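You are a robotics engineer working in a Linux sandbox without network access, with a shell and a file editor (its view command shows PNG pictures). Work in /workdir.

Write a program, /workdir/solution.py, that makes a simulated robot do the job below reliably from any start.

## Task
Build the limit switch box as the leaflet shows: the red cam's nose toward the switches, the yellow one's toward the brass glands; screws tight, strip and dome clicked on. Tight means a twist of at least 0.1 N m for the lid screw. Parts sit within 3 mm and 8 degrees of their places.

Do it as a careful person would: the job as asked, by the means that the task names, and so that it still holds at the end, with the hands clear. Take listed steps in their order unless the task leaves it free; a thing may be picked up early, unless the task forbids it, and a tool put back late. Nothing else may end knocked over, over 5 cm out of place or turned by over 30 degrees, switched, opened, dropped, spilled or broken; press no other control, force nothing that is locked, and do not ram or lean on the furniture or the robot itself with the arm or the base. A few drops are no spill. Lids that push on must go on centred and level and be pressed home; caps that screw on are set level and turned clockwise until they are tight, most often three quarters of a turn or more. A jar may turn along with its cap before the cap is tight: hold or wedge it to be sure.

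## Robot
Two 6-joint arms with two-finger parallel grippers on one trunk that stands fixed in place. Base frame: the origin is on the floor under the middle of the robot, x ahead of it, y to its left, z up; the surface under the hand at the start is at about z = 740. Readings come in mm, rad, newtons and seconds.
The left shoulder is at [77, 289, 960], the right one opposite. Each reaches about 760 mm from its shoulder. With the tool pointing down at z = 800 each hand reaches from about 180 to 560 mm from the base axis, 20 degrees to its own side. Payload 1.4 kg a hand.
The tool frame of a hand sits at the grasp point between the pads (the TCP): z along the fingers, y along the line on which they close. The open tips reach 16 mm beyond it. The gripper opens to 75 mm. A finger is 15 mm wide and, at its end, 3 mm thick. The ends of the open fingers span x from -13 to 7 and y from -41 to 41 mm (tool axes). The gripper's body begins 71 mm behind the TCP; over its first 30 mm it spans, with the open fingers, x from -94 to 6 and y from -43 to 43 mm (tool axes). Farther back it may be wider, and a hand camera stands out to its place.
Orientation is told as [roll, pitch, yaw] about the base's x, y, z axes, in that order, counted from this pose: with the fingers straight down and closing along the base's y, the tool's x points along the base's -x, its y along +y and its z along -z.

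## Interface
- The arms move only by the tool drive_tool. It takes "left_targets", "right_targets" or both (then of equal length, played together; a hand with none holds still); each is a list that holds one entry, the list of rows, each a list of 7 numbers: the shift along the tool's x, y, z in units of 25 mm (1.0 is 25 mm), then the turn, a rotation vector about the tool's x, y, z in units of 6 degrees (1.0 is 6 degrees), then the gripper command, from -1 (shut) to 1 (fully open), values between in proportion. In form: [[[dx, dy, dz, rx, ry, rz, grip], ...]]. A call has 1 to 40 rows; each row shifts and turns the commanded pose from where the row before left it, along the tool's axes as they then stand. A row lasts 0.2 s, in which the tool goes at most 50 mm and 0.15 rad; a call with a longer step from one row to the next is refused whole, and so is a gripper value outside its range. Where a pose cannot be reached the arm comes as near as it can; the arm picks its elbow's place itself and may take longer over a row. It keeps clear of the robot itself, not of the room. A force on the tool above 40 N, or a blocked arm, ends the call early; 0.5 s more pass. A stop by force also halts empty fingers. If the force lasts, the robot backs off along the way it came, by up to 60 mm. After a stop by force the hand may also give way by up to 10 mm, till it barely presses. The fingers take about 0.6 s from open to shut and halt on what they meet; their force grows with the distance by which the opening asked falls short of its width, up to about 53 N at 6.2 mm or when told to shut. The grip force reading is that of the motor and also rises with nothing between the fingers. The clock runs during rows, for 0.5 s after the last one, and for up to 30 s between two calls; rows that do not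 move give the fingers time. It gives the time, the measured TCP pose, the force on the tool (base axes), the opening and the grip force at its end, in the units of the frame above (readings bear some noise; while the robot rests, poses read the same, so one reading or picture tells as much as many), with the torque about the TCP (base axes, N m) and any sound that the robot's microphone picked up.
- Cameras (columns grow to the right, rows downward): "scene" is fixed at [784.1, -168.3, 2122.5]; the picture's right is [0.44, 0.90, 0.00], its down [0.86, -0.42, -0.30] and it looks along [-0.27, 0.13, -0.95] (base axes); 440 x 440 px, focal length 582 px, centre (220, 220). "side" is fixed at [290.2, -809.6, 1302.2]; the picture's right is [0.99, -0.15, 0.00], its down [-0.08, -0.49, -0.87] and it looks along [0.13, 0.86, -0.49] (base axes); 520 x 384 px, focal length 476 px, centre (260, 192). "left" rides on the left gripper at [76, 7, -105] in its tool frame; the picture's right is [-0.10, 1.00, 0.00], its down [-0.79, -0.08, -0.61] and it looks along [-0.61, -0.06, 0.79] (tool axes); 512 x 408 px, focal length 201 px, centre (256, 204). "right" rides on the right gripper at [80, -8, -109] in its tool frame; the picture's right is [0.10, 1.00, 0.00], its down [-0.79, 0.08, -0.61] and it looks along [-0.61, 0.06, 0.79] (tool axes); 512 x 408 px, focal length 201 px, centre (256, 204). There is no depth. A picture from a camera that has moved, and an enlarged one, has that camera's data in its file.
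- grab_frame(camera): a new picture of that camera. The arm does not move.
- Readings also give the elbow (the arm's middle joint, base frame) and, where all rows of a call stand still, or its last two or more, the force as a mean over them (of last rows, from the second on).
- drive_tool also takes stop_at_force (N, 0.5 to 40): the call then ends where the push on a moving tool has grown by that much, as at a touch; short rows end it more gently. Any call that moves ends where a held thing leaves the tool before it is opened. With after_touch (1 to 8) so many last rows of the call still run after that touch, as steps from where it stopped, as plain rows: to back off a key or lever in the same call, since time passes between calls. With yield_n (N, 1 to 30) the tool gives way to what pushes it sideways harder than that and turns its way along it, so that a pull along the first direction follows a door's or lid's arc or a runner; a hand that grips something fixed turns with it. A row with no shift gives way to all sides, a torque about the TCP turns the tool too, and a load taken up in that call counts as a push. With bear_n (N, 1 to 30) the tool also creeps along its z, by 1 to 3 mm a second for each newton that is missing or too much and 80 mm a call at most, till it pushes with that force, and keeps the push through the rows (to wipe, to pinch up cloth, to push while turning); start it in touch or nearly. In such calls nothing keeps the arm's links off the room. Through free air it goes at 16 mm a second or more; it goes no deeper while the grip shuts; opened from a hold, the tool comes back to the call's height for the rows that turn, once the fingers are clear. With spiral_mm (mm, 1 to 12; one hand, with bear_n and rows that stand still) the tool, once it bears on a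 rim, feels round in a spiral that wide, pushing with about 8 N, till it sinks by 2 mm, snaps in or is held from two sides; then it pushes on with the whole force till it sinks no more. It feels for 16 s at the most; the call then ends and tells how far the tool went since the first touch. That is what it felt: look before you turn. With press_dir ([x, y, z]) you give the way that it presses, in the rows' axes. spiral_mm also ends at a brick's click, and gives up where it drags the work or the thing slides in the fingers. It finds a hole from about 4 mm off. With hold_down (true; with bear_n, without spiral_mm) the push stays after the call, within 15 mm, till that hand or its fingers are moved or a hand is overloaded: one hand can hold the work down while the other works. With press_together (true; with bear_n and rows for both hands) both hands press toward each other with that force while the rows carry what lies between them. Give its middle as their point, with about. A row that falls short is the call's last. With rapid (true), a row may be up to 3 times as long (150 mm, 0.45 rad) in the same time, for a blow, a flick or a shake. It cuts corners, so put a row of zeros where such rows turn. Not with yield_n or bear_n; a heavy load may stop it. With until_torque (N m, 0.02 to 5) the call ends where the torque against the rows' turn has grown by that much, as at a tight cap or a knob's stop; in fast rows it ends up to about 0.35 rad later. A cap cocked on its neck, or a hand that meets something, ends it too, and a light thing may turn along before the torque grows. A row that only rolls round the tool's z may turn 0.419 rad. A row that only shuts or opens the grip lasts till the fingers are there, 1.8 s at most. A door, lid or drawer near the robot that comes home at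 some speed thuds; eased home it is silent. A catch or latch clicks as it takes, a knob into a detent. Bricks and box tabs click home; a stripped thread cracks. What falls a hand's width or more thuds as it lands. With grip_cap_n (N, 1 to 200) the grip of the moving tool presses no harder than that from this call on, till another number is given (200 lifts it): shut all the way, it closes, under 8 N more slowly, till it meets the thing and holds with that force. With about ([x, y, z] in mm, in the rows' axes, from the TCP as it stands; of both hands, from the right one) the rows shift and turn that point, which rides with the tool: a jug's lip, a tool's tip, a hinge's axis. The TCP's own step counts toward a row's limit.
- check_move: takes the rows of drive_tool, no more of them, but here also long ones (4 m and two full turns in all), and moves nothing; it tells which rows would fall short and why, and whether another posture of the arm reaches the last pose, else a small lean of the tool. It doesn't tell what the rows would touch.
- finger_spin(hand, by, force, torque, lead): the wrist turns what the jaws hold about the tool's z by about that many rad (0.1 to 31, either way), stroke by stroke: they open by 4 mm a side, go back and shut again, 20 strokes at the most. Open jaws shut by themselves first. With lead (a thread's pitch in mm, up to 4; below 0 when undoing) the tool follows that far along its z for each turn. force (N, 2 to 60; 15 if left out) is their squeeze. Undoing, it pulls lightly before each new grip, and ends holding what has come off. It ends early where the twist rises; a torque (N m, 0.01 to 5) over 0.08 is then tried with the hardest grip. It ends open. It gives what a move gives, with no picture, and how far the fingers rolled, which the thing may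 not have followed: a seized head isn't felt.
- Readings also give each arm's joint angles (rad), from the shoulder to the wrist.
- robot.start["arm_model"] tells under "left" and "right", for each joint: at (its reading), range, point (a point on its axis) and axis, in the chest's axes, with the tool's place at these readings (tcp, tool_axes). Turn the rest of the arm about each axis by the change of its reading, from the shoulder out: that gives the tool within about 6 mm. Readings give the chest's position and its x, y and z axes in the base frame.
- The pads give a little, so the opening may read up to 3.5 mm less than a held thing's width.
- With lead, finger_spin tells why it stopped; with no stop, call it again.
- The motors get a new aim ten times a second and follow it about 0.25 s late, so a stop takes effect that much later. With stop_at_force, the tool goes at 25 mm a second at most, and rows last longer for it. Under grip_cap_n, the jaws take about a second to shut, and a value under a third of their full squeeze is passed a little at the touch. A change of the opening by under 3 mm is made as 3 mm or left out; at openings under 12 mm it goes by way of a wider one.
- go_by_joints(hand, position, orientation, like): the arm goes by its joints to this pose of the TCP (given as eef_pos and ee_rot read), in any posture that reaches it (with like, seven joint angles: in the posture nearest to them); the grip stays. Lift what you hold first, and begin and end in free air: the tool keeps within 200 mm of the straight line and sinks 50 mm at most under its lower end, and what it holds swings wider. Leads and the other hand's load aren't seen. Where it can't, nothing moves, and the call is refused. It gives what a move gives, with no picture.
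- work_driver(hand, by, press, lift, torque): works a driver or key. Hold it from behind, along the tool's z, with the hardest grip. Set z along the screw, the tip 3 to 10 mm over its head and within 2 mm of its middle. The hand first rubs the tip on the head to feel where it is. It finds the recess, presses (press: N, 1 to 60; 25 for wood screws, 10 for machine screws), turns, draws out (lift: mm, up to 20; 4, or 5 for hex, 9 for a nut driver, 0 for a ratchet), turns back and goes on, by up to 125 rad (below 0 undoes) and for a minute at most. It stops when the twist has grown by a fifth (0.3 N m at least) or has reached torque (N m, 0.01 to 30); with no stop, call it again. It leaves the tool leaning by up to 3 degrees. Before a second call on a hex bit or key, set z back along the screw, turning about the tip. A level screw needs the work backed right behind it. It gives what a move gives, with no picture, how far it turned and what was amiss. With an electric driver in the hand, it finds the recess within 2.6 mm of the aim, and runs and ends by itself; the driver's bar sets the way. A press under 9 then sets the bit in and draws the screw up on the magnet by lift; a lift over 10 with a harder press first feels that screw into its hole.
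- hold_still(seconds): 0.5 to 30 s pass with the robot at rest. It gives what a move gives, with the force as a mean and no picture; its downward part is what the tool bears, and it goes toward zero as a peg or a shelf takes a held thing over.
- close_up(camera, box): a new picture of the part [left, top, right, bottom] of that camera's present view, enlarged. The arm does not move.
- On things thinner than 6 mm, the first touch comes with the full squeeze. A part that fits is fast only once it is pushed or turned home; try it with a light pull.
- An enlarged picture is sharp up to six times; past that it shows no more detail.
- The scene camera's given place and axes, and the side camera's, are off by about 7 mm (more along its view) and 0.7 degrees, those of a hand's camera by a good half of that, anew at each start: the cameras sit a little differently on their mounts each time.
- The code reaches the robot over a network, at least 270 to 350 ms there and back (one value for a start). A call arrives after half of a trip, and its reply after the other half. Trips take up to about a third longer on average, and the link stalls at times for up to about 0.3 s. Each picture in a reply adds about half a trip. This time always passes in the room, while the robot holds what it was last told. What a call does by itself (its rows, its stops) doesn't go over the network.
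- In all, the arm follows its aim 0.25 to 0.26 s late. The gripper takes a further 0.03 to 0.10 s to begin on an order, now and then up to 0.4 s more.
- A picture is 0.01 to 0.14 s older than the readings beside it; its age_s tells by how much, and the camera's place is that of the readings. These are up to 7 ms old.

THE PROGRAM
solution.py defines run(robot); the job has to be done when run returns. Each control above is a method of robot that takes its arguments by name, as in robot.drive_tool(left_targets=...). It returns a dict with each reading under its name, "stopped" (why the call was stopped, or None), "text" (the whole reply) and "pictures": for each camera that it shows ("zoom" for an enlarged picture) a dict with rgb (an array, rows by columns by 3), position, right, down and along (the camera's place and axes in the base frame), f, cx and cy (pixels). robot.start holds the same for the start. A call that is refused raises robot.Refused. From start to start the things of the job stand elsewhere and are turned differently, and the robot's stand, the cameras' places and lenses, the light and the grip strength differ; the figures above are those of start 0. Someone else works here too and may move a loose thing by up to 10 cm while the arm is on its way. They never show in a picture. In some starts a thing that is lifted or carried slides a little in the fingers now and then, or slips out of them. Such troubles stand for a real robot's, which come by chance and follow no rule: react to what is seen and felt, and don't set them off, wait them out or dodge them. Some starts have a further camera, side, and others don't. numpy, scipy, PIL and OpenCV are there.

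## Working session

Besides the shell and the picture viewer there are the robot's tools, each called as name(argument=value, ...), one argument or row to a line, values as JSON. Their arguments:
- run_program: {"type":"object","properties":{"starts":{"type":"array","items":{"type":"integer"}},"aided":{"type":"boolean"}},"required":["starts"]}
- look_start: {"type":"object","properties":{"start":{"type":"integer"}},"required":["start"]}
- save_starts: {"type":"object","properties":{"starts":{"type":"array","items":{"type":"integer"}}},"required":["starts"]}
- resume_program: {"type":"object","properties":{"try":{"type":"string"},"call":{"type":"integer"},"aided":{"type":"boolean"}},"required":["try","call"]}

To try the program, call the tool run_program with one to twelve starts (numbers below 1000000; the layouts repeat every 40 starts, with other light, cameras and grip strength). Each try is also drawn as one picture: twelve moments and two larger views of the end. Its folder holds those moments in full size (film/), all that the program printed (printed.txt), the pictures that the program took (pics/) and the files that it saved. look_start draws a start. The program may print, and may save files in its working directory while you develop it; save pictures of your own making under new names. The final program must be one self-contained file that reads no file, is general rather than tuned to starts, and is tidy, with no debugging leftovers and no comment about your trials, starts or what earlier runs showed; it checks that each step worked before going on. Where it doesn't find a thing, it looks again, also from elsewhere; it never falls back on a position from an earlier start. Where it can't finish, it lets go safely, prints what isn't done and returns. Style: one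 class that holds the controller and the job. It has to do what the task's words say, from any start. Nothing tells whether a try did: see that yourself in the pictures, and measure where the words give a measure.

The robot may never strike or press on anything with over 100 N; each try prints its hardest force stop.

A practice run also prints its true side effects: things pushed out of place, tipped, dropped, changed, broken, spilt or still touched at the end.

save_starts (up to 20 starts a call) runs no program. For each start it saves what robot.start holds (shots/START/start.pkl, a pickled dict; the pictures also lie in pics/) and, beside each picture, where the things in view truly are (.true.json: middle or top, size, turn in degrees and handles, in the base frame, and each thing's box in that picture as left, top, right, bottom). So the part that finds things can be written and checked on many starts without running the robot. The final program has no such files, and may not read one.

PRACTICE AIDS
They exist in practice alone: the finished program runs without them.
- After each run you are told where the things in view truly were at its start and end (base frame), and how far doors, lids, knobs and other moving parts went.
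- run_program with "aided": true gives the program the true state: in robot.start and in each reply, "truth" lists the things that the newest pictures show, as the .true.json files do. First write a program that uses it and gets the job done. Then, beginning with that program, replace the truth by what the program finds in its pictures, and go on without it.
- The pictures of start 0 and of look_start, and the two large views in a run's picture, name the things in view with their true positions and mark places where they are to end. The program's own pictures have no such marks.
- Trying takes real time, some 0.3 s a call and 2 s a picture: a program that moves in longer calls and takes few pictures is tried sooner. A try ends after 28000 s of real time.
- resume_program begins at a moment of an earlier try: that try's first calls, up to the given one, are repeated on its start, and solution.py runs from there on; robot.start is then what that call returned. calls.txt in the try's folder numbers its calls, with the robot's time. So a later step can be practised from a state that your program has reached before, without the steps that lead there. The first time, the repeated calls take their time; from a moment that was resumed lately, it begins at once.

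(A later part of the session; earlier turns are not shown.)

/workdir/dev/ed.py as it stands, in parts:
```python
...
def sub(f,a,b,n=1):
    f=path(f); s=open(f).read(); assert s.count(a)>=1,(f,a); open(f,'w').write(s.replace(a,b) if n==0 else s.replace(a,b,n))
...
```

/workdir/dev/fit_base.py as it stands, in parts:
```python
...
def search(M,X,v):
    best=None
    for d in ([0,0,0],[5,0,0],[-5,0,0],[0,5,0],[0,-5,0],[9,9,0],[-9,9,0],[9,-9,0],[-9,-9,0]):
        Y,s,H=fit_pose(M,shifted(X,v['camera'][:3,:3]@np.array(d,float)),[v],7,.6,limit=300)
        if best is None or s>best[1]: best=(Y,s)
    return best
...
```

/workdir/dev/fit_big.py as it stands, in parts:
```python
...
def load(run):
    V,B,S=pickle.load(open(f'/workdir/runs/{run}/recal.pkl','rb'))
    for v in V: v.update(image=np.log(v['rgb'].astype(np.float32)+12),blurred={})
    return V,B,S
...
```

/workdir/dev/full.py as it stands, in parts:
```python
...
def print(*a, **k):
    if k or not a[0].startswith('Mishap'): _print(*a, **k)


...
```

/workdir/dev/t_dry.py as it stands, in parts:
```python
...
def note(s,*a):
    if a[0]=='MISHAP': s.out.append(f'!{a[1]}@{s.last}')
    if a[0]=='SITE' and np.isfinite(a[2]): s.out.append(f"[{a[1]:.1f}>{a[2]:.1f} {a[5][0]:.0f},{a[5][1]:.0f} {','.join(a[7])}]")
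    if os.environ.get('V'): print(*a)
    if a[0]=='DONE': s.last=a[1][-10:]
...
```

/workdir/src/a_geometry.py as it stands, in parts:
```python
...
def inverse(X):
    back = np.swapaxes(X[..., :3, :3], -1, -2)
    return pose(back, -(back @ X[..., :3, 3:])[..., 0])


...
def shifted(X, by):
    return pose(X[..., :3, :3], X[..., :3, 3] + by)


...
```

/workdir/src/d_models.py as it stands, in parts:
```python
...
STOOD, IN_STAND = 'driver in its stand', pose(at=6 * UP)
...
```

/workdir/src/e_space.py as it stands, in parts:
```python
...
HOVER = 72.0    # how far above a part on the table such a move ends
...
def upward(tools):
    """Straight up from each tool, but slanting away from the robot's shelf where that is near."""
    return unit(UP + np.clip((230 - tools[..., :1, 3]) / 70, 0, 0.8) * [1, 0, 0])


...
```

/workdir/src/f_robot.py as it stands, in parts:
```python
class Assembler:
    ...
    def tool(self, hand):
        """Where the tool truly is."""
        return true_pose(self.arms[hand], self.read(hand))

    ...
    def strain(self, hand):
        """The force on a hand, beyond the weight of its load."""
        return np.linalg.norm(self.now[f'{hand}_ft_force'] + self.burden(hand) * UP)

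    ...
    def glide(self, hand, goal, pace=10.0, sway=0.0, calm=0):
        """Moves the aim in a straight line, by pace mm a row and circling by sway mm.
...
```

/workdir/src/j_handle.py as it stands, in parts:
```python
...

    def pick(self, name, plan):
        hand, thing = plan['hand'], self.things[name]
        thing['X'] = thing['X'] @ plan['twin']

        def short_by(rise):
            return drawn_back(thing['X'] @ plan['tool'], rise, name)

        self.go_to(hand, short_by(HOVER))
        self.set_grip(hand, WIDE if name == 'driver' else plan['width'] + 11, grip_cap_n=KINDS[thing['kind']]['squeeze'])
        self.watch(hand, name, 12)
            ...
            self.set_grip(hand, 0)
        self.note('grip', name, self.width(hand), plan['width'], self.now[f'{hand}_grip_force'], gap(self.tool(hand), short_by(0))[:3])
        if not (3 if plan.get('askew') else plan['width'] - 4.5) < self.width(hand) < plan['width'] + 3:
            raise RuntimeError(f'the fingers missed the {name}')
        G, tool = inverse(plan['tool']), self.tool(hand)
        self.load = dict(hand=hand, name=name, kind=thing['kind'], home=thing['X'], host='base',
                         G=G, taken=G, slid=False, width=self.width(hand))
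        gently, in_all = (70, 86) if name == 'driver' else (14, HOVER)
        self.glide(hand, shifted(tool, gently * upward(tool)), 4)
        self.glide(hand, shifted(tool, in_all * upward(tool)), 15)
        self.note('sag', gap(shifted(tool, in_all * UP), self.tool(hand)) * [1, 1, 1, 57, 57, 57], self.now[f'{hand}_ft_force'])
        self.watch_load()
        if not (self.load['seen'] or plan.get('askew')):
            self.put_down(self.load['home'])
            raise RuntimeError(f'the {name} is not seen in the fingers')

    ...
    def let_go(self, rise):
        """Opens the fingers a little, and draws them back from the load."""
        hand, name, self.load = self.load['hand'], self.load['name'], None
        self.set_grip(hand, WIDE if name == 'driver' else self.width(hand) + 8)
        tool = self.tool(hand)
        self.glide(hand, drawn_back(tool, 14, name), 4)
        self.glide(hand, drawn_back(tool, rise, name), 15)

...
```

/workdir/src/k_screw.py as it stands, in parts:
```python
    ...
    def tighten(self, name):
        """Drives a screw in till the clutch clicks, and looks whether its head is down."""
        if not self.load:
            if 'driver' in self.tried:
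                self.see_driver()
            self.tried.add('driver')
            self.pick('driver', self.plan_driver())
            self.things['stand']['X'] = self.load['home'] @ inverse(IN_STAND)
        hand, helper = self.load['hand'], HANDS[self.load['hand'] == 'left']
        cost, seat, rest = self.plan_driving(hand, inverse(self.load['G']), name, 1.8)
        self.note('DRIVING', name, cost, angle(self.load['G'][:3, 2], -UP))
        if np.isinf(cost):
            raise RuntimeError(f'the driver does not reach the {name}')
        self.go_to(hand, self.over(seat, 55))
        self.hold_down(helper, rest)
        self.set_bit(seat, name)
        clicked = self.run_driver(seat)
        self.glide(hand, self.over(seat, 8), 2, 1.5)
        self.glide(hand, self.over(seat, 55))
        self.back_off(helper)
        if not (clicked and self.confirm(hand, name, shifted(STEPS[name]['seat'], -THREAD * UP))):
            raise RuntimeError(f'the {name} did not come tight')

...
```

```bash
cd /workdir; cat src/f_robot.py; cat dev/ed.py; cat dev/full.py dev/tail.py
```

```text
class Assembler:
    """Builds the limit switch box with both arms, guided by the cameras on the hands."""

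    def __init__(self, robot):
        self.robot, self.now = robot, robot.start
        chest, pictures = np.array(robot.start['chest position']), robot.start['pictures']
        self.arms = {hand: arm_geometry(robot.start['arm_model'][hand], chest) for hand in HANDS}
        self.lens = {hand: make_view(pictures[hand], camera_pose(pictures[hand])) for hand in HANDS}
        self.tints = {hand: table_tint(self.lens[hand]) for hand in HANDS}
        self.stated_mount = {hand: inverse(self.read(hand)) @ self.lens[hand]['camera'] for hand in HANDS}
        self.mount = dict(self.stated_mount)    # each camera's pose in the frame of its fingers
        self.aim = {hand: self.joints(hand) for hand in HANDS}  # where the joints are meant to be
        self.lead = dict.fromkeys(HANDS, np.zeros(6))           # how far beyond that the motors were told to go
        self.trim = dict.fromkeys(HANDS, np.zeros(6))           # the part of it that makes up for friction
        self.opening = dict.fromkeys(HANDS, WIDE)
        self.things = {}                        # by name: kind, pose X, and whether it is part of the box yet
        self.load = None                        # what is carried: its hand, name, pose G in the hand and more
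        self.unseen = ANYTHING                  # room that may hold things not yet found
        self.edge = None                        # of the table
        self.sightings = []                     # of the base, to learn the arms' errors from
        self.stations = {hand: [PARKED] for hand in HANDS}      # the postures of these sightings
        self.parked = set()
        self.berth = GUARD                      # what the robot's own guard has been found to keep between the arms
        self.tried = set()                      # parts that a hand has gone for
        self.mishaps = []                       # hands, and the poses at which they ran into trouble
        self.sound = None                       # the last one heard
        self.dice = np.random.default_rng(0)

    # ------------------------------------------------------------ moving

    def read(self, hand):
        """The tool's pose as the motors read it."""
        roll, pitch, yaw = np.degrees(self.now[f'{hand}_ee_rot'])
        return pose(rot_z(yaw) @ rot_y(pitch) @ rot_x(roll) @ DOWN, self.now[f'{hand}_eef_pos'])

    def joints(self, hand):
        return backward(self.arms[hand], self.read(hand))[0]

    def tool(self, hand):
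        """Where the tool truly is."""
        return true_pose(self.arms[hand], self.read(hand))

    def width(self, hand):
        return self.now[f'{hand}_grip_width']

    def held(self, hand):
        return self.load if self.load and self.load['hand'] == hand else None

    def listen(self, reply):
        self.sound = [self.sound, *re.findall('snap|pop|click', reply['text'].partition('heard:')[2])][-1]
        return reply

    def burden(self, hand):
        return KINDS[self.load['kind']]['weight'] if self.held(hand) else 0.0

    def strain(self, hand):
        """The force on a hand, beyond the weight of its load."""
        return np.linalg.norm(self.now[f'{hand}_ft_force'] + self.burden(hand) * UP)

    def drive(self, hand, q, press=0.0, **options):
        """Drives through rows of motor angles, bearing the load and pressing down by so many N."""
        arm, load = self.arms[hand], self.held(hand)
        leads = self.trim[hand] + (self.burden(hand) - press) * wind_up(arm, q)
        ramp = np.linspace(self.lead[hand], leads[0], int(np.abs(leads[0] - self.lead[hand]).max() / 0.015 + 1.7))
        path = forward(arm, np.vstack([self.aim[hand] + ramp, q + leads]))[0]
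        rows = [np.round([*(step[:3, 3] / 25), *(np.degrees(rotvec(step)) / 6), self.opening[hand] / 37.5 - 1], 5).tolist()
                for step in inverse(path[:-1]) @ path[1:]]
        self.parked.discard(hand)
        for first in range(0, len(rows), 40):
            self.now = self.listen(self.robot.drive_tool(**{f'{hand}_targets': [rows[first:first + 40]]}, **options))
            fell_short = re.search(r'out of reach\D*(\d+)', self.now['text'])
            cut_short = self.now['stopped'] or fell_short
            if cut_short:
                break
        self.aim[hand] = self.joints(hand) if cut_short else q[-1]
        done = min(first + int(fell_short[1]), len(rows)) if fell_short else len(rows)
        self.lead[hand] = np.vstack([ramp, leads])[done] * (not self.now['stopped'])
        if 'meet the other arm' in self.now['text']:
            self.berth += max(self.arms_apart(hand, self.aim[hand][None])[0], 5)
        emptied = 'left the tool' in self.now['text']
        if load:
            self.things[load['name']]['X'] = self.tool(hand) @ load['G']
            self.move_box(self.things['base']['X'])
            if emptied or self.width(hand) < 0.4 * load['width']:
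                self.load = None
                raise RuntimeError(f"the {load['name']} slipped out of the fingers")
        if cut_short and not (emptied and np.abs(self.aim[hand] - q[-1]).max() < 0.04):
            raise RuntimeError(f'the {hand} arm was stopped on its way')

    def glide(self, hand, goal, pace=10.0, sway=0.0, calm=0):
        """Moves the aim in a straight line, by pace mm a row and circling by sway mm.

        In calm rows more the circling dies away, which leaves each joint in the middle of its play.
        """
        arm = self.arms[hand]
        here = true_pose(arm, forward(arm, self.aim[hand])[0])
        step = gap(here, goal)
        count = int(size(step, 200) / pace) + 1
        path = np.array([nudged(here, step * min((k + 1) / count, 1)) for k in range(count + calm + 1)])
        self.drive(hand, motor_joints(arm, shifted(path, circling(np.r_[np.full(count, sway), 2 * 0.85 ** np.arange(calm), 0])))[0])

    def reach(self, hand, goal, within=1.5, pace=10.0):
        """Glides through free air, and comes to rest at the goal."""
        for _ in range(3):
            self.glide(hand, goal, pace, calm=9)
            miss = size(gap(self.tool(hand), goal), 40)
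            if miss > within and self.strain(hand) > 11:
                break
            trim = self.trim[hand] + 0.8 * (self.aim[hand] - self.joints(hand))
            self.trim[hand] = trim / max(np.abs(trim).max() / 0.06, 1)
            if miss < within:
                return
        self.note('miss', gap(self.tool(hand), goal) * [1, 1, 1, 57, 57, 57], self.aim[hand], self.aim[hand] - self.joints(hand), self.now[f'{hand}_ft_force'])
        if miss > 6.5:
            raise RuntimeError(f'the {hand} hand did not get where it should')

    def set_grip(self, hand, opening, **options):
        self.opening[hand] = min(opening, WIDE)
        self.stand_still(hand, 2, **options)
        if self.now['stopped']:
            self.stand_still(hand, 3)

    def stand_still(self, hand, count, **options):
        self.drive(hand, np.tile(self.aim[hand], (count, 1)), **options)

    def press(self, hand, force):
        """Pushes straight down with this force, from where the tool stands."""
        q = self.joints(hand)
        self.aim[hand], self.lead[hand], self.trim[hand] = q, self.lead[hand] + self.aim[hand] - q, np.zeros(6)
        self.stand_still(hand, 3, press=force)

    def rub(self, hand, middle, radius):
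        """Presses lightly, and spirals out from this pose of the tool and back."""
        path = shifted(np.tile(middle, (20, 1, 1)), circling(np.interp(range(20), [0, 3, 8, 18, 19], [1, 1, radius, 0.8, 0])))
        self.drive(hand, motor_joints(self.arms[hand], path)[0], press=2.0)

    def obstacles(self, but=()):
        if self.load:
            but = [*but, *(self.fitted() if self.load['name'] == 'base' else [self.load['name']])]
        return [(thing['X'], KINDS[thing['kind']]['blocks']) for name, thing in self.things.items() if name not in but]

    def arm_balls(self, hand, q, own):
        """Balls round hand and arm at these motor angles: as they truly lie, and as the robot's own guard takes them to lie."""
        X, links = link_balls(self.arms[hand], np.array([q + joint_errors(self.arms[hand], q), q]))
        return np.concatenate([carried(X, own), links], -2)

    def with_load(self, hand, balls):
        load = self.held(hand)
        return np.vstack([carried(load['G'], filling(KINDS[load['kind']]['blocks'])), balls]) if load else balls

    def room(self, hand, q, own=None, but=()):
        """The arm's clearance at rows of motor angles.

        With own, the hand's balls for work among the things, only what has been seen counts.
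        """
        if len(q) > BATCH:
            return np.concatenate([self.room(hand, half, own, but) for half in np.array_split(q, 2)])
        fixed = TRUNK
        if own is None:
            own, fixed = self.with_load(hand, hand_balls(self.width(hand))), np.vstack([TRUNK, self.unseen])
        true, guarded = self.arm_balls(hand, q, own)
        body = true[:, len(own) - len(GRIPPER):len(own) - 3]
        return np.min([clearance(true[:, :-1], [(np.eye(4), fixed), *self.obstacles(but)]),
                       clearance(guarded[:, :-1], [(np.eye(4), GUARDED)], 0), between(body, true[:, -7:]) + 25], 0)

    def arms_apart(self, hand, q):
        """The clearance between an arm at rows of motor angles and the other arm as it stands."""
        other = HANDS[hand == 'left']
        balls = [self.arm_balls(arm, angles, self.with_load(arm, rough_hand(self.width(arm))))
                 for arm, angles in ((hand, q), (other, self.joints(other)[None]))]
        return between(*balls).min(0) - self.berth

    def route(self, hand, goal):
        """Motor angles that lead clear of everything to the goal, close together; or None."""
        arm, ends = self.arms[hand], np.array([self.aim[hand], goal])
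        places = forward(arm, ends)[0][:, :3, 3]
        needs = [(measure, measure(hand, ends)) for measure in (self.room, self.arms_apart)]

        def length(step):
            return np.linalg.norm(step * [500, 500, 400, 250, 200, 130], axis=-1)

        def line(a, b, pitch):
            return np.linspace(a, b, int(length(b - a) / pitch) + 2)

        def spare(q):
            away = np.linalg.norm(forward(arm, q)[0][:, None, :3, 3] - places, axis=-1)
            return np.min([measure(hand, q) - np.minimum((rooms - 2 + 0.2 * away).min(1), MARGIN) for measure, rooms in needs], 0)

        raised = np.array([motor_joints(arm, shifted(true_pose(arm, forward(arm, end)[0]), lift * UP))[0]
                           for lift in (30, 70, 120, 180) for end in ends])
        back = np.vstack([ends + lean * np.array([0, -1, 0.2, 0.8, 0, 0]) for lean in (0.15, 0.35, 0.6)])
        folded = np.array([(turn, lean, 1.5 - 0.5 * lean, 1.2 - 0.5 * lean, 0, end[5] / 2) for end in ends
                           for turn in np.linspace(*ends[:, 0], 3) for lean in (0, -0.3)])
        for strays in (0, 40, 150, 250):
            lifted = np.vstack([raised, back, folded[:strays]])
            share = self.dice.uniform(0, 1, (strays, 1))
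            a, b = lifted[self.dice.integers(len(lifted), size=(2, strays))]
            nodes = np.vstack([lifted, a + share * (b - a) + self.dice.normal(0, 0.2, (strays, 6))])
            nodes = np.clip(nodes, arm['limits'][:, 0] + 0.06, arm['limits'][:, 1] - 0.06)
            nodes = nodes[(nodes[:, 2] > arm['bend'] + 0.35) & (spare(nodes) > 0)]
            way = shortest_way(np.vstack([ends, nodes]), length, lambda a, b: spare(line(a, b, 14)).min() > 0)
            if way is not None:
                return np.vstack([line(a, b, 7)[:-1] for a, b in zip(way, way[1:])] + [goal])
        return None

    def travel(self, hand, goal):
        """Goes to these motor angles, the slower the nearer to things. Tells whether there was a way."""
        self.park(HANDS[hand == 'left'])
        return self.follow(hand, self.route(hand, goal))

    def go_to(self, hand, goal, alone=True):
        """Goes to this pose of the tool. Unless it is to work alone, the other arm stays where it is."""
        q, slack = motor_joints(self.arms[hand], goal)
        if slack < -0.03 or not (self.travel(hand, q) if alone else self.follow(hand, self.route(hand, q))):
            self.mishaps.append((hand, goal))
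            raise RuntimeError(f'the {hand} arm found no way')

    def follow(self, hand, way):
        if way is None:
            return False
        X = forward(self.arms[hand], way)[0]
        steps = np.array([gap(a, b) for a, b in zip(X, X[1:])])
        pace = np.clip(self.room(hand, way[1:]), 10, 28 if self.held(hand) else 36)
        rows = np.cumsum(np.r_[0, np.maximum(np.linalg.norm(steps[:, :3], axis=1),
                                             np.linalg.norm(steps[:, 3:], axis=1) * 280) / pace + 1e-6])
        marks = np.linspace(0, rows[-1], int(rows[-1]) + 2)[1:]
        self.trim[hand] = np.zeros(6)
        self.drive(hand, np.array([np.interp(marks, rows, angles) for angles in way.T]).T)
        if np.abs(self.aim[hand] - self.joints(hand)).max() > 0.09 and self.strain(hand) < 4:
            self.note('RESYNC', hand, self.aim[hand] - self.joints(hand), self.now[f'{hand}_ft_force'])
            self.aim[hand] = self.joints(hand)
        return True

    def park(self, hand):
        """Takes an idle arm out to its own side."""
        if hand not in self.parked:
            goal = PARKED * [1 if hand == 'left' else -1, 1, 1, 1, 1, 1]
            if not self.follow(hand, self.route(hand, goal)):
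                raise RuntimeError(f'no way to park the {hand} arm')
            self.parked.add(hand)
            self.berth = GUARD
import os
os.chdir('/workdir')
def path(f): return f if '.' in f else f'src/{f}.py'
def sub(f,a,b,n=1):
    f=path(f); s=open(f).read(); assert s.count(a)>=1,(f,a); open(f,'w').write(s.replace(a,b) if n==0 else s.replace(a,b,n))
def cut(f,a,b,new):
    """replace from a up to (not including) b"""
    f=path(f); s=open(f).read(); i=s.index(a); j=s.index(b,i+1) if b else len(s); open(f,'w').write(s[:i]+new+s[j:])

_persist, _drive = Assembler.persist, Assembler.drive


def persist(self, action, *args):
    try:
        return _persist(self, action, *args)
    except (RuntimeError, LookupError) as e:
        self.note('FAILED', args, e); print('DEV: step failed, going on', args)
        if action.__name__ not in ('fit', 'tighten'): raise
        _persist(self, self.recover)


def drive(self, *a, **k):
    if self.robot.t > 3600: raise SystemError('time cap')
    return _drive(self, *a, **k)


Assembler.persist, Assembler.drive = persist, drive
_print = print
def print(*a, **k):
    if k or not a[0].startswith('Mishap'): _print(*a, **k)


def run(robot):
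    a = Assembler(Spy(robot))
    try:
        a.build()
    except Exception:
        a.note(traceback.format_exc()); print('CRASHED')


# ================================================================ DEV
import pickle, time, os, traceback
np.set_printoptions(precision=2, suppress=True, linewidth=200)
NAMES = {'switch box base': 'base', 'micro switch': 'switch', 'switch spacer': 'spacer', 'terminal strip': 'strip', 'switch box lid': 'lid',
         'lid screw': 'screw', 'beacon drum': 'drum', 'clear dome': 'dome', 'electric cross screwdriver': 'driver', 'red cam': 'red cam',
         'yellow cam': 'yellow cam', 'leaflet': 'leaflet'}
LOG = open('log.txt', 'a')


class Spy:
    def __init__(s, robot):
        s.r, s.start, s.n, s.Refused, s.truth, s.t = robot, robot.start, 0, robot.Refused, {}, 0
        s.keep(robot.start)

    def keep(s, reply):
        if reply.get('truth'):
            s.truth = reply['truth']

    def __getattr__(s, name):
        def call(**k):
            r = getattr(s.r, name)(**k)
            s.n += 1
            s.keep(r)
            s.t = r.get('time', s.t)
            if name != 'close_up':
                opts = {a: b for a, b in k.items() if not a.endswith('_targets')}
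                odd = [l for l in r['text'].split('\n') if not l.startswith(('time', 'left_', 'right_', 'chest', 'truth')) and 'joints allow' not in l and 'stops so far' not in l]
                if r.get('stopped') or opts or any(odd):
                    print(f'   [{s.n}]', name, opts, r.get('stopped'), ' | '.join(odd)[:300], file=LOG, flush=True)
            return r
        return call


def note(self, *a):
    if a[0] == 'DONE': save_state(self, a[1].replace('fit the ', '').replace(' ', '_')); return
    print(f'[{self.robot.n} {self.robot.t:.0f}s cpu{time.process_time():.0f}]', *[round(float(x), 2) if isinstance(x, (float, np.floating)) else x for x in a], file=LOG, flush=True)


Assembler.note = note
_look = Assembler.look


def look(self, hand, point, radius):
    view = _look(self, hand, point, radius)
    view['n'] = self.robot.n
    os.makedirs('views', exist_ok=True)
    keep = {k: v for k, v in view.items() if k not in ('image', 'blurred', 'rgb')}
    keep.update(jpg=cv2.imencode('.png', view['rgb'], [cv2.IMWRITE_PNG_COMPRESSION, 1])[1], things=self.things, load=self.load, point=point, radius=radius,
                tag=getattr(self, 'tag', ''), truth=self.robot.truth,
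                state={k: v for k, v in self.__dict__.items() if k not in ('robot', 'now', 'lens', 'sightings')})
    pickle.dump(keep, open(f'views/{self.robot.n:04d}.pkl', 'wb'))
    return view


Assembler.look = look


def save_state(self, label):
    state = {k: v for k, v in self.__dict__.items() if k not in ('robot', 'now')}
    pickle.dump((state, self.robot.n), open(f'state_{label}.pkl', 'wb'))
    self.note('STATE', label)


def truth_things(robot):
    out = {}
    for t in robot.start['truth']:
        if t['name'] in NAMES:
            out.setdefault(NAMES[t['name']], []).append(t)
    return out


def restore(robot, path, view=None):
    a = Assembler.__new__(Assembler); a.__dict__.update(pickle.load(open(path, 'rb'))[0]); a.robot, a.now = robot, robot.start
    if not hasattr(a, 'aim'): a.aim = {h: a.read(h) for h in HANDS}
    a.mishaps = []
    if not hasattr(a, 'tried'): a.tried = set()
    if not hasattr(a, 'pull'): a.pull = dict.fromkeys(HANDS, 0)
    if 'stand' not in a.things:
        X = a.things['driver']['X']; a.things['stand'] = dict(kind='stand', X=X, firm=firmness(5, 3)); a.things['driver'] = dict(kind='driver', X=X @ IN_STAND, firm=firmness(5, 3))
    a.things['base'].setdefault('firm', firmness(2, 1))
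    if view: a.__dict__.update(pickle.load(open(view, 'rb'))['state'])
    if not hasattr(a, 'lead'): a.aim = {h: a.joints(h) for h in HANDS}; a.lead = dict.fromkeys(HANDS, np.zeros(6)); a.trim = dict(a.lead)
    return a
```

```bash
cd /workdir/dev; cat lg.sh; grep -n -i -B6 -A14 "40 N\|force on" ../runs/045_start106/log.txt | cut -c1-220 | head -90; cat ../src/d_steps.py; grep -n "def upward" -A8 ../src/*.py; grep -n "def drawn_back" -A8 ../src/*.py
```

```text
#!/bin/bash
# lg.sh run [pattern to drop]
grep -v "${2:- load \| box }" /workdir/runs/$1/log.txt | sed 's/ cpu[0-9]*//; s/  */ /g' | cut -c1-${W:-150}
437-[693 1500s cpu234] watch driver 1.08 0.67 [ 2.56  1.14 -1.5 ]
438-[695 1504s cpu234] watch driver 1.1 0.36 [-1.29  0.01  0.87]
439-[697 1510s cpu234] grip driver 42.0 42 50.5 [-2.38  1.75 -3.27]
440-[699 1517s cpu234] sag [  2.61   0.33 -66.88   0.39   3.37   0.7 ] [-2.4, 1.5, -29.5]
441-[701 1517s cpu234] load driver 0.82 0.94 [ 0.32  0.25 -0.35  0.51 -0.37  0.77]
442-[701 1517s cpu234] DRIVING first screw 1.19 44.63
443:   [702] drive_tool {} stopped in row 8 (left hand): the force on the tool passed its limit at 40 N (the readings are from after the stop); the commanded pose is now the measured one stopped in row 8 (left hand): the
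444-[702 1521s cpu234] MISHAP the left arm was stopped on its way
445-[714 1541s cpu235] box 0.58 [ 0.09  0.87  0.7   0.63 -0.16 -0.03] -2.41 0.31
446-[718 1548s cpu236] inspect driver 1.0 [584.25 154.52 849.57] -19.44 0.88
447-   [720] drive_tool {'grip_cap_n': 200} None 
448-[721 1560s cpu241] watch driver 1.02 1.35 [-0.79 -1.74  1.11]
449-[724 1568s cpu241] watch driver 1.04 0.41 [-0.89  0.34  0.57]
450-[726 1572s cpu241] watch driver 1.13 0.07 [ 1.21 -0.17 -0.88]
451-[728 1577s cpu241] grip driver 41.8 42 50.6 [-0.8   0.82 -3.64]
452-[730 1584s cpu241] sag [ 0.09 -0.64 -4.47  0.16  0.28  0.27] [-0.1, -0.4, -3.6]
453-[732 1584s cpu242] load driver 0.81 0.89 [ 3.9  -0.82 -3.75 -0.01  1.61 -0.46]
454-[732 1584s cpu242] SLID [ 4.3  -1.01  0.45  0.    0.34 -0.57]
455-[732 1584s cpu242] DRIVING first screw 1.23 45.34
456-[736 1594s cpu242] box 0.56 [ 1.31  0.05  2.24  0.69 -0.27  0.06] -0.17 0.46
457-[740 1608s cpu242] HOLD [ 0.9  -0.04 -1.5  -0.89 -0.66  0.12] [-0.2, 1.1, 17.1]


# ---------------------------------------------------------------- the leaflet

def stage(kind_, at, turn=0, entry=0, clear=0, play=2.2, click=False):
    """A part's seat in the frame of what it goes into. entry is how far above it the part first meets its guides,
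    clear is how far above it the part is free of the box, play is how far above it the part may come to rest."""
    return dict(kind=kind_, seat=pose(rot_z(turn), at), entry=entry, clear=max(entry, clear), play=play, click=click)


STEPS = {
    'lower switch': stage('switch', (-35, 0, 40), entry=30),
    'spacer': stage('spacer', (-35, 0, 50), entry=20),
    'upper switch': stage('switch', (-35, 0, 56), entry=14),
    'red cam': stage('red cam', (0, 0, 40), 180, entry=73),
    'yellow cam': stage('yellow cam', (0, 0, 56), -90, entry=57),
    'strip': stage('strip', (35, 0, 39.8), entry=4.2, clear=13, play=6, click=True),
    'lid': stage('lid', (0, 0, 48), entry=21, clear=65),
    'first screw': stage('screw', (78, 0, 44), entry=9.6, clear=25, play=4),
    'second screw': stage('screw', (-78, 0, 44), entry=9.6, clear=25, play=4),
    'drum': stage('drum', (0, 0, 101.5), entry=11.5),
    'dome': stage('dome', (0, 0, 101), entry=24.5, play=3.6, click=True),
}
STOWING = stage('driver', IN_STAND[:3, 3], entry=60, clear=62, play=5)
SCREWS = ('first screw', 'second screw')
INSIDE = tuple(STEPS)[:6]   # what the lid covers
THREAD = 5.5                # how far a screw sinks from its seat till it is tight
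HEAD, RECESS = 16.5, 15.8   # the middle of its head and the bottom of its recess, from its tip
PINCH = 1.5                 # the squeeze in mm with which it can still be swung in the fingers
LID_TOP = 91.0
HOLD_DOWN = 20.0            # the push on the lid that keeps the box from turning with the driver
# A screw that leans so far against the lid's boss has its head at this radius and height.
SWING = np.array([(-35, 22.8, 112), (-20, 25.9, 112), (0, 29.9, 112), (15, 33.8, 110), (30, 37.8, 107), (45, 40.7, 104),
                  (60, 42.8, 101), (78, 43.9, 96.7)])
TRIES = 7                   # of one step, before the job is given up
../src/e_space.py:157:def upward(tools):
../src/e_space.py-158-    """Straight up from each tool, but slanting away from the robot's shelf where that is near."""
../src/e_space.py-159-    return unit(UP + np.clip((230 - tools[..., :1, 3]) / 70, 0, 0.8) * [1, 0, 0])
../src/e_space.py-160-
../src/e_space.py-161-
../src/e_space.py-162-def way_out(tools):
../src/e_space.py-163-    """The way that is nearest to upward for each tool, with the fingers moving in their own plane."""
../src/e_space.py-164-    up, line = upward(tools), tools[..., :3, 1]
../src/e_space.py-165-    return unit(up - (up * line).sum(-1, keepdims=True) * line)
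../src/e_space.py:168:def drawn_back(tool, by, name):
../src/e_space.py-169-    """The tool drawn back from a thing: upward, but endwise from the driver, which stands higher than the fingers."""
../src/e_space.py-170-    return shifted(tool, by * (-1.4 * tool[:3, 2] if name == 'driver' else way_out(tool)))
../src/e_space.py-171-
../src/e_space.py-172-
../src/e_space.py-173-def link_balls(arm, q):
../src/e_space.py-174-    """Tool poses for the true joint angles q, and balls round wrist, forearm and upper arm."""
../src/e_space.py-175-    X, chain = forward(arm, q)
../src/e_space.py-176-    shoulder, elbow, pitch, wrist = np.moveaxis(chain, -2, 0)
```

```bash
cd /workdir/runs; python3 - <<'E'
import re,glob,collections
import numpy as np
d=collections.defaultdict(list)
for f in sorted(glob.glob('04[235]_start*/log.txt')):
    name=None
    for l in open(f):
        m=re.search(r'\] grip ([a-z ]+?) [\d.]+ ',l)
        if m: name=m[1]
        if '] sag ' in l:
            n=[float(x) for x in re.findall(r'-?\d+\.?\d*',l.split('sag')[1])]
            d[name].append((n[2],n[8]))
for k,v in d.items():
    v=np.array(v); print(k,len(v),np.percentile(v[:,0],[0,5,50,95,100]).round(1),np.percentile(v[:,1],[0,5,50,95,100]).round(1))
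E
```

```text
base 36 [-6.  -5.3 -2.8 -1.   1.1] [-13.6 -13.3 -11.8 -11.3 -10.6]
lower switch 35 [-6.8 -5.2 -3.2 -0.7 -0.6] [-1.8 -1.4 -0.5  0.6  1.1]
spacer 42 [-6.5 -5.1 -3.1 -0.9 -0. ] [-1.4 -1.3 -0.4  0.3  0.5]
upper switch 33 [-5.3 -5.1 -3.3 -0.6  0.2] [-1.8 -1.5 -0.6  0.1  0.4]
red cam 40 [-11.   -6.6  -3.4  -0.8  -0.5] [-2.6 -1.5 -0.6  0.4  0.5]
yellow cam 40 [-7.  -5.5 -3.1 -1.1 -0.5] [-1.6 -1.1 -0.5  0.3  0.7]
strip 45 [-12.7  -8.1  -4.   -1.5  -0.9] [-2.1 -1.9 -0.6  0.1  0.5]
lid 34 [-6.  -5.5 -3.  -0.8 -0.6] [-4.7 -4.4 -3.4 -2.4 -2.1]
first screw 62 [-8.7 -7.  -3.9 -1.   3.9] [-2.3 -1.6 -0.5  0.3  0.9]
second screw 49 [-7.8 -6.2 -3.4 -0.9  0.4] [-1.9 -1.5 -0.6  0.5  0.7]
driver 33 [-66.9  -6.1  -2.6   1.2   4.1] [-29.5  -4.7  -3.7  -2.7  -2.5]
drum 32 [-8.9 -6.3 -4.  -0.8 -0.5] [-1.9 -1.7 -0.7  0.1  0.5]
dome 36 [-11.   -5.6  -2.7  -0.6   0.7] [-2.2 -1.6 -0.6  0.1  0.5]
```

```bash
cd /workdir/dev; cat > e_tmp.py <<'E'
from ed import *
sub('j_handle','''    def pick(self, name, plan):
''','''    def draw_out(self, rise):
        """Lifts a load off its place in short stages, and works it loose where it binds."""
        hand = self.load['hand']
        start, height, jams = self.tool(hand), 0, 0
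        while height < rise:
            height = min(height + 24, rise)
            self.glide(hand, shifted(start, height * upward(start)), 4, 1.5 * jams)
            reached = (self.tool(hand) - start)[:3, 3] @ upward(start)
            if height - reached > 9 and self.strain(hand) > 5:
                height, jams = max(reached - 4, 0), jams + 1
                self.note('JAM', reached, self.now[f'{hand}_ft_force'])
                self.glide(hand, shifted(start, height * upward(start)), 4)
                if jams > 3:
                    name = self.load['name']
                    self.glide(hand, start, 3, 1)
                    self.let_go(HOVER)
                    raise RuntimeError(f'the {name} sticks')

    def pick(self, name, plan):
''')
sub('j_handle','''        self.glide(hand, shifted(tool, gently * upward(tool)), 4)
''','''        self.draw_out(gently)
''')
sub('k_screw','''            self.things['stand']['X'] = self.load['home'] @ inverse(IN_STAND)
''','''            self.things['stand']['X'] = self.load['home'] @ inverse(IN_STAND)
''')
E
python3 e_tmp.py; grep -n "stand" ../src/*.py | grep -v "stands\|standing\|stand_still" | cut -c1-220
```

```text
../src/a_geometry.py:241:    """A picture with its camera's pose; blockers are faces known to stand in the way."""
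../src/d_models.py:94:def stand_bodies():
../src/d_models.py:150:STOOD, IN_STAND = 'driver in its stand', pose(at=6 * UP)
../src/d_models.py:164:    'stand': kind('plate', stand_bodies(), 1.5, [block(35, 53, 0, 70)], twins=spins(2), least=0.6),
../src/d_models.py:165:    STOOD: kind('orange', [placed(body, IN_STAND) for body in driver_bodies()] + stand_bodies(), 2.5,
../src/h_survey.py:42:        beneath = self.fitted() if self.on_box(name) else ['stand'] * (name == 'driver')
../src/h_survey.py:124:        self.things.update(stand=dict(kind='stand', X=X), driver=dict(kind='driver', X=X @ IN_STAND, firm=firmness(3, 2)))
../src/k_screw.py:5:        self.things['driver']['X'] = self.things['stand']['X'] @ IN_STAND
../src/k_screw.py:7:            raise RuntimeError('the driver is not in its stand')
../src/k_screw.py:105:            self.things['stand']['X'] = self.load['home'] @ inverse(IN_STAND)
../src/k_screw.py:123:            hand, self.load['host'] = self.load['hand'], 'stand'
../src/m_job.py:76:                    raise RuntimeError('the base does not stand where it was put')
```

```bash
cd /workdir; cat src/h_survey.py; sed -n 120,215p src/d_models.py
```

```text
    # ------------------------------------------------------------ finding the things

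    def taken(self, places, margin=0, but=PLATES):
        """Which of the places lie within a known thing."""
        return clearance(np.c_[places, np.full(len(places), margin)][:, None], self.obstacles(but), 0) < 0

    def scan(self, places, span, radius, slope=-1.0):
        """Pictures of the table round each of the places, as cells: view, centre and reach."""
        cells = []
        for place in np.array(places, float):
            hand = self.vantage(HANDS if abs(place[1]) < 200 else [HANDS[int(place[1] < 0)]], place, span,
                                lambda along, q: 3 * np.abs(along[:, 2] - slope), list(self.things))
            if hand:
                cells.append((self.look(hand, place, radius), place, 0.85 * radius))
        return cells

    def scan_table(self, shift=0):
        rows = [[(x + shift / 2, y + shift, TABLE + 8) for x in (255, 435, 615)[::1 - 2 * (k % 2)]]
                for k, y in enumerate(range(540, -541, -180))]
        return self.scan(sum(rows, []), 370, 125)

    def candidates(self, kind_, cells, tries):
        """Likely poses of a kind of thing in these cells, best first."""
        radius, found = model_of(kind_)['radius'], []
        places = [(heat, place, view) for view, centre, reach in cells for heat, place in leads(kind_, view, centre, reach)]
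        for heat, place, view in sorted(places, key=lambda lead: -lead[0]):
            if len(found) < tries and not self.taken([place - 4 * UP], 6)[0] and all(
                    np.linalg.norm(place - earlier) > 0.5 * radius for *_, earlier in found):
                view = self.facing(view)
                if in_sight(view, place[None] + 8 * UP)[0]:
                    evidence, X = recognise(kind_, view, place, 0.7 * radius)
                    found.append((evidence + heat, X, place))
        found.sort(key=lambda fit: -fit[0])
        self.note('candidates', kind_, [(round(float(e), 2), p[:2].round()) for e, X, p in found[:5]])
        return [X for merit, X, _ in found if merit > 0.3]

    def inspect(self, name):
        """Looks closely at a thing from two sides, and fits its pose. Tells whether it is what it seemed."""
        thing, views, ways = self.things[name], [], []
        kind_, model = thing['kind'], model_of(thing['kind'])
        beneath = self.fitted() if self.on_box(name) else ['stand'] * (name == 'driver')

        def wish(along, q):
            return 4 * np.abs(along[:, 2] + 0.78) + sum(5 * np.maximum(along @ way - 0.45, 0) for way in ways)

        for _ in range(2):
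            middle = apply(thing['X'], model['middle'])
            hand = self.vantage(HANDS, middle, 215 + 1.2 * model['radius'], wish, [name, *beneath])
            if not hand:
                return False
            views.append(self.facing(self.look(hand, middle, 1.2 * model['radius'] + 18), [name]))
            ways.append(unit(middle - views[-1]['camera'][:3, 3]))
        quality, X, thing['firm'] = identify(kind_, thing['X'], views)
        thing['X'] = unspun(kind_, X, rot_z(np.degrees(np.arctan2(X[1, 2], X[0, 2]))))
        self.note('inspect', name, quality, apply(thing['X'], model['middle']), heading(thing['X']), angle(thing['X'][:3, 2], UP))
        middle = apply(thing['X'], model['middle'])
        return quality > KINDS[kind_]['least'] and not self.taken([middle], but=[name, *PLATES, *beneath])[0]

    def find(self, name, cells):
        """Tries the likely places of a part in these cells. Tells whether it was found."""
        kind_ = STEPS[name]['kind']
        self.things.pop(name, None)
        likely = self.candidates(kind_, cells, 8)
        for X in likely[:3] + likely[:1]:
            self.things[name] = dict(kind=kind_, X=X)
            if self.inspect(name):
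                return True
            del self.things[name]
        return False

    def seek(self, name, near=None):
        """Searches anew for a part: round where it was last, then all over the table."""
        self.things.pop(name, None)
        around = [] if near is None else [[(*near[:2], TABLE + 8)], np.c_[ring(130, *near[:2], 5), np.full(5, TABLE + 8)]]
        if not (any(self.find(name, self.scan(places, 370, 150)) for places in around)
                or any(self.find(name, self.scan_table(shift)) for shift in (0, 70))):
            raise LookupError(f'the {name} was not found')

    def find_large(self, kind_, cells):
        guesses = [X for cell in cells for X in self.candidates(kind_, [cell], 3)[:1]]
        fits = [([judge(kind_, X, [view])[0] for view, *_ in cells], X) for X in guesses]
        self.note('large', kind_, [(np.round(marks, 2), X[:3, 3].round()) for marks, X in fits])
        marks, X = max(fits, key=lambda fit: max(fit[0]) + 0.3 * sum(fit[0]), default=([0], None))
        if max(marks) > 0.6:
            self.things[kind_] = dict(kind=kind_, X=X, lead=0.0)
        return max(marks) > 0.6

    def find_flat(self, kind_, cells):
        score, X = sweep(kind_, [view for view, *_ in cells], lambda places: self.taken(places, but=()))
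        self.note('flat', kind_, score, X[:3, 3], heading(X))
        if score > 0.25:
            self.things[kind_] = dict(kind=kind_, X=X)
        return score > 0.25

    def locate_base(self):
        """Learns how the cameras sit, finds the base, and roughly learns the errors of the arms on it."""
        for hand in HANDS:
            self.park(hand)
        for hand in HANDS if 'base' not in self.things else ():
            if not any(self.measure_fingers(hand) for _ in range(3)):
                raise LookupError(f'the {hand} camera does not show its fingers')
        if 'base' not in self.things and not any(
                self.find_large('base', self.scan([(x, y + shift, 790) for y in (-130, 130)], 400, 240))
                for x, shift in ((450, 0), (380, 60), (500, -200), (500, 200))):
            raise LookupError('the base was not found')
        self.learn_arms(380, 4)

    def locate_tall_things(self):
        """Finds the driver and the leaflet, so that the arms may come nearer to the table and be known better."""
        cells = []
        for slope, x, shift in ((-0.6, 660, 0), (-0.7, 600, -60), (-0.5, 660, 60), (-0.8, 540, 0), (-0.6, 720, 120)):
            cells += self.scan([(x, y + shift, 860) for y in (330, 80, -200)], 430, 300, slope)
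            if (STOOD in self.things or self.find_large(STOOD, cells[-3:])) & (
                    'leaflet' in self.things or self.find_flat('leaflet', cells)):
                break
        else:
            raise LookupError('the driver or the leaflet was not found')
        self.unseen = LOW_THINGS
        self.learn_arms(260, 3)
        if not any(self.inspect(STOOD) for _ in range(3)):
            raise LookupError('the driver was not found')
        X = self.things.pop(STOOD)['X']
        self.things.update(stand=dict(kind='stand', X=X), driver=dict(kind='driver', X=X @ IN_STAND, firm=firmness(3, 2)))
        if self.things['base']['lead'] < 0:
            self.things['base']['X'] = self.things['base']['X'] @ pose(rot_z(180))

    def locate_parts(self):
        cells = self.scan_table()
        for plate in PLATES:
            if plate not in self.things:
                self.find_flat(plate, cells)
        for name in sorted(STEPS, key=lambda name: -model_of(STEPS[name]['kind'])['radius']):
            self.find(name, cells)
        for name in STEPS:
            if name not in self.things:
                self.seek(name)
        self.edge = table_edge([self.facing(view) for view, *_ in cells], [thing['X'][:3, 3] for thing in self.things.values()])
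        self.note('edge', self.edge[0, 3], heading(self.edge))
    for turn, z in itertools.product((90, 76, -76, 63, -63, 24, -24, 0), (8, 12, 4)):
        line = rot_z(turn)[:, 0]
        nose = max((CAM_RIM @ line[:2]).max() - 11.5, 0)
        grips += grip(line * nose / 2 + z * UP, round(23 + nose), [turn], cost=0.15 * nose + 0.05 * abs(z - 8))
    return grips


def spins(count):
    return [pose(rot_z(360 * k / count)) for k in range(count)]


def kind(colour, bodies, spacing, blocks, rests=(UPRIGHT,), twins=spins(1), grips=(), squeeze=30, weight=0.0,
         likes=(), least=0.7):
    """What is known of a kind of thing.

    rests are the ways it may lie, the usual one first; twins are the poses in which it is the same as
    it is; squeeze is the force to hold it with. likes are the turns after which it looks much the same;
    least is the quality that a fit must have to be believed.
    """
    return dict(colour=colour, bodies=bodies, spacing=spacing, blocks=np.array(blocks, float), rests=rests,
                twins=np.array(twins), grips=list(grips), squeeze=squeeze, weight=weight,
                likes=[UPRIGHT, *likes], least=least)


def flips(height, twins):
    return twins + [twin @ pose(rot_x(180), height * UP) for twin in twins]


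ALL_ROUND = range(0, 180, 15)
PLATES = ('rib plate', 'tube plate')
STOOD, IN_STAND = 'driver in its stand', pose(at=6 * UP)
RIBS, TUBES = (-40, 15, 70), (35, 75)
KINDS = {
    'base': kind('grey', base_bodies(), 1.5, [
        block(70, 44, 0, 36, corner=5), block(4, 4, 36, 113), block(10.4, 28.3, 36, 43.3, 35),
        *[part for s in BOTH for part in (block(3.5, 40, 36, 52.6, s * 58.5), block(58, 3.5, 36, 52.6, 0, s * 40.5),
                                          block(13, 11, 36, 47, s * 74.5, corner=5), post(1.5, 36, 70, -35, s * 9.5),
                                          block(7, 4, 31, 46, s * 24, -46))]],
        grips=grip((0, 0, 98), 8, [0, 90]), squeeze=200, weight=11.7, least=0.6),
    'leaflet': kind('white', [prism(rect(153, 209, 153), -3, 0, colour='white', at=pose(rot_y(-59), 1.5 * UP))], 5,
                    [block(104 - 0.3 * z, 214, 0, z + 20, 96 + 0.3 * z) for z in range(0, 260, 20)]),
    'driver': kind('orange', driver_bodies(), 0.8, [block(21, 21, 112, 220, corner=6), block(31, 14.5, 86, 112, corner=14),
                                                    post(3.3, 0, 86)], twins=spins(2), squeeze=200, weight=3.3, least=0.65),
    'bit': kind('grey', [turned((1, -0.4), (3, 6), n=16)], 0.25, [post(3, 0, 6)]),
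    'stand': kind('plate', stand_bodies(), 1.5, [block(35, 53, 0, 70)], twins=spins(2), least=0.6),
    STOOD: kind('orange', [placed(body, IN_STAND) for body in driver_bodies()] + stand_bodies(), 2.5,
                [block(37, 55, 0, 72), block(31, 26, 0, 232, corner=12)], twins=spins(2), least=0.6),
    'rib plate': kind('plate', plate_bodies(82.5, 107) + [prism(rect(13, 5, -50, y), 8, 14, weight=3.0) for y in RIBS], 2.5,
                      [block(82.5, 107, 0, 8, corner=5), *[block(13, 5, 8, 14, -50, y) for y in RIBS]]),
    'tube plate': kind('plate', plate_bodies(110, 106) + [body for y in TUBES for body in (
        turned((6.5, 8), (6.5, 25), x=-70, y=y, n=16, weight=4.0), mark(ring(3.3, -70, y, 12), 25, weight=6.0))], 2.5,
                       [block(110, 106, 0, 8, corner=5), *[post(7, 8, 26, -70, y) for y in TUBES]]),
    'lid': kind('black', lid_bodies(), 1.5,
                [block(62.2, 44.2, 0, 43, corner=12.6), block(87.6, 11, 0, 5.2, corner=5), post(27.5, 43, 53), post(21.8, 53, 57)],
                twins=spins(2), grips=grip((0, 0, 48.5), 55, ALL_ROUND), squeeze=200, weight=3.2),
    'drum': kind('yellow', drum_bodies(), 0.8, [post(19, 0, 24)], [UPRIGHT, rot_x(180), rot_x(90), rot_y(90)], spins(2),
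                 grip((0, 0, 13), 38, ALL_ROUND)),
    'dome': kind('glass', dome_bodies(), 0.8, [post(24.5, 0, 30)], [UPRIGHT, rot_x(90)], spins(24),
                 grip((0, 0, 15), 49), squeeze=20, likes=[rot_z(k) @ rot_x(18) for k in (0, 120, 240)], least=0.65),
    **{f'{colour} cam': kind(colour, cam_bodies(colour), 0.6, [post(11.5, 0, 16), block(9, 6, 0, 16, 8.2, corner=4)],
                             [UPRIGHT, rot_x(90) @ rot_z(-24)], grips=cam_grips(), likes=[rot_x(180)])
       for colour in ('red', 'yellow')},
    'strip': kind('green', strip_bodies(), 0.6, [block(7, 24, 0, 16)], [UPRIGHT, rot_y(90), rot_x(180)], spins(2),
                  [way for y in (0, 16, -16) for way in grip((0, y, 12), 14, [0], cost=abs(y) / 4)]
                  + grip((0, 0, 12), 48) + grip((0, 0, 8), 48) + grip((0, 0, 8), 16, [0], 90, 1),
                  likes=[rot_y(turn) for turn in (90, 180, 270)]),
    'switch': kind('blue', switch_bodies(), 0.5, [block(8, 14, 0, 10, 2), block(14, 11.5, 2.5, 7.5, 3.3)],
                   [UPRIGHT, rot_x(180), rot_x(90), rot_x(-90)],
                   grips=grip((1, 0, 5), 28) + grip((1, 0, 7.5), 28, cost=0.5) + grip((5, 0, 5.5), 28, cost=0.5)
                   + grip((-2, 0, 5.5), 28, cost=0.5) + grip((2, 0, 5), 10, [0], 90, 1)),
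    'spacer': kind('white', spacer_bodies(), 0.5, [block(6, 14, 0, 6)], [UPRIGHT, rot_y(90), rot_x(90)], flips(6, spins(2)),
                   [way for z in (3.7, 2.3) for way in grip((0, 0, z), 28) + grip((0, 0, z), 12, [0], cost=1)]),
    'screw': kind('grey', screw_bodies(), 0.35, [post(2.9, 0, 15), post(5.5, 15, 19)], [rot_y(78), rot_x(180)], spins(24),
                  grip((0, 0, 16.5), 11) + grip((0, 0, 8), 5.8, cost=1) + grip((0, 0, 9.5), 19, [0], 90, 2),
                  squeeze=200, least=0.65),
}


@functools.cache
def model_of(name):
    model = shape(KINDS[name]['bodies'], KINDS[name]['spacing'])
    middle = (model['point'].min(0) + model['point'].max(0)) / 2
    radius, spacing = np.linalg.norm(model['point'] - middle, axis=1).max(), KINDS[name]['spacing']
    return dict(model, middle=middle, radius=radius, spacing=spacing, fine=max(0.2, 0.25 * spacing))


@functools.cache
def fingers_at(opening):
    return shape(finger_bodies(opening), 0.7)


@functools.lru_cache(2)
def box_model(parts):
    """The base with these parts on it, each told by its kind and the 16 numbers of its seat."""
    bodies = [placed(body, np.reshape(seat, (4, 4))) for name, *seat in parts for body in KINDS[name]['bodies']]
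    return shape(KINDS['base']['bodies'] + bodies, 1.2)
```

```bash
cd /workdir/dev; grep -n "GUARD\b" ../src/*.py | cut -c1-200; grep -n "meet the other" -B6 -A3 ../runs/045_start106/log.txt | cut -c1-330; cat t_dry.py | head -60
```

```text
../src/e_space.py:18:GUARD = 7.0     # how far the robot's own guard keeps an arm from the rest of the robot
../src/e_space.py:19:GUARDED = TRUNK + GUARD * np.array([0, 0, 0, 0, 0, 1, 1])
../src/f_robot.py:25:        self.berth = GUARD                      # what the robot's own guard has been found to keep between the arms
../src/f_robot.py:243:            self.berth = GUARD
483-[774 1658s cpu245] CONFIRM first screw 0.0 [0. 0. 0. 0. 0. 0.]
484-[778 1669s cpu245] box 0.55 [-1.42 -2.95  3.25 -0.34  0.13 -0.34] 1.8 0.35
485-[778 1669s cpu245] CONFIRM first screw 0.93 [ 0.28  0.54  0.26  0.59 -0.32  0.04]
486-[778 1669s cpu245] STATE tighten_the_first_screw
487-[778 1669s cpu246] DRIVING second screw 3.5 46.7
488-[783 1689s cpu246] box 0.55 [-0.21  3.05 -2.52  0.94 -0.04 -0.38] -0.72 0.72
489:   [787] drive_tool {} None right hand out of reach, approached as far as the arm can: row 6 (row 6: the arm would meet the other arm; short by 4.0 mm and 0.017 rad)
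490-[787 1701s cpu246] MISHAP the right arm was stopped on its way
491-[796 1726s cpu247] box 0.61 [-0.07 -1.44  0.89 -0.81  0.01 -0.5 ] 0.58 0.72
492-[796 1726s cpu248] DRIVING second screw 7.43 46.7
493-[801 1746s cpu248] box 0.5 [-0.98  2.26 -1.39  0.14 -0.37 -0.13] -0.81 0.77
494:   [802] drive_tool {} None right hand out of reach, approached as far as the arm can: row 4 (row 4: the arm would meet the other arm; short by 8.0 mm and 0.0 rad)
495-[802 1748s cpu248] MISHAP the right arm was stopped on its way
496-[811 1771s cpu248] box 0.63 [-0.11 -0.34  1.02 -0.02  0.21  0.19] -0.29 0.54
497-[811 1771s cpu249] DRIVING second screw 10.55 46.7
# whole job offline, perception stubbed: tests planning, routes, vantages
from t_lay import *
A=Assembler
import os
def drive_tool(s,_d=Fake.drive_tool,**k):
    r=_d(s,**k); a=s.a; r.update(text='heard: click' if a.load and a.load['name']=='driver' else 'heard: snap',stopped=None)
    r['left_grip_force']=r['right_grip_force']=5
    if a.load: r[a.load['hand']+'_grip_width']=a.load['width']
    elif getattr(a,'want',None): h,w=a.want; r[h+'_grip_width']=max(r[h+'_grip_width'],w)
    return r
Fake.drive_tool=drive_tool
_pick=A.pick
def pick(s,name,plan):
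    s.want=plan['hand'],plan['width']
    try: _pick(s,name,plan)
    finally: s.want=None
A.pick=pick
A.watch=lambda s,*a:None
def watch_load(s): s.load['seen']=True; return []
A.watch_load=watch_load
A.watch_box=lambda s,*a:True
A.press=lambda s,h,f:s.stand_still(h,3)
_wu,_drive=fake.wind_up,A.drive
def drive(s,*a,**k):
    fake.wind_up=lambda arm,q:0*q
    try: return _drive(s,*a,**k)
    finally: fake.wind_up=_wu
A.drive=drive
_put=A.put_down
def put_down(s,put):
    n=s.load['name']; _put(s,put); K=KINDS[s.things[n]['kind']]
    if n=='base': s.move_box(put); return
    R=min((swing(put[:3,:3]@tw[:3,:3]@r[2],UP) for r in K['rests'] for tw in K['twins']),key=lambda R:np.linalg.norm(rotvec(R)))
    s.things[n]['X']=pose(R@put[:3,:3],put[:3,3])
A.put_down=put_down
def engage(s,seat,entry): s.line_up(seat,entry+4); s.glide(s.load['hand'],s.over(seat,entry-2)); return entry-2
A.engage=engage
_swing=A.swing_screw
def swing_screw(s,lean):
    l0=leaning(s.load['G']); _swing(s,lean); s.load['G']=leant(s.load['G'],lean-7*np.sign(lean-l0))
A.swing_screw=swing_screw
def look(s,hand,point,radius): return dict(camera=s.tool(hand)@s.mount[hand])
A.look=look; A.facing=lambda s,v,but=():v
fake.identify=lambda k,X,v:(2,X,firmness(1,1))
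def confirm(s,hand,name,seat): s.things[name].update(X=s.things['base']['X']@seat,seat=seat); return True
A.confirm=confirm
def find_box(s):
    for attempt in range(6):
        wanted=unit([*s.dice.normal(0,0.4,2),-1])
        h=s.vantage(HANDS,apply(s.things['base']['X'],50*UP),300+15*attempt,lambda along,q:-3*along@wanted,list(s.things))
        if h: return h
    raise LookupError('box')
A.find_box=find_box
_v=A.vantage
def vantage(s,*a,**k):
    h=_v(s,*a,**k); s.nv[h is None]+=1; return h
A.vantage=vantage
def sight_base(s,hand,span):
    def wish(along, q):
        novelty = np.min([np.linalg.norm((q - earlier) * [2, 2, 2, 1, 1, 0.6], axis=1) for earlier in s.stations[hand]], 0)
```

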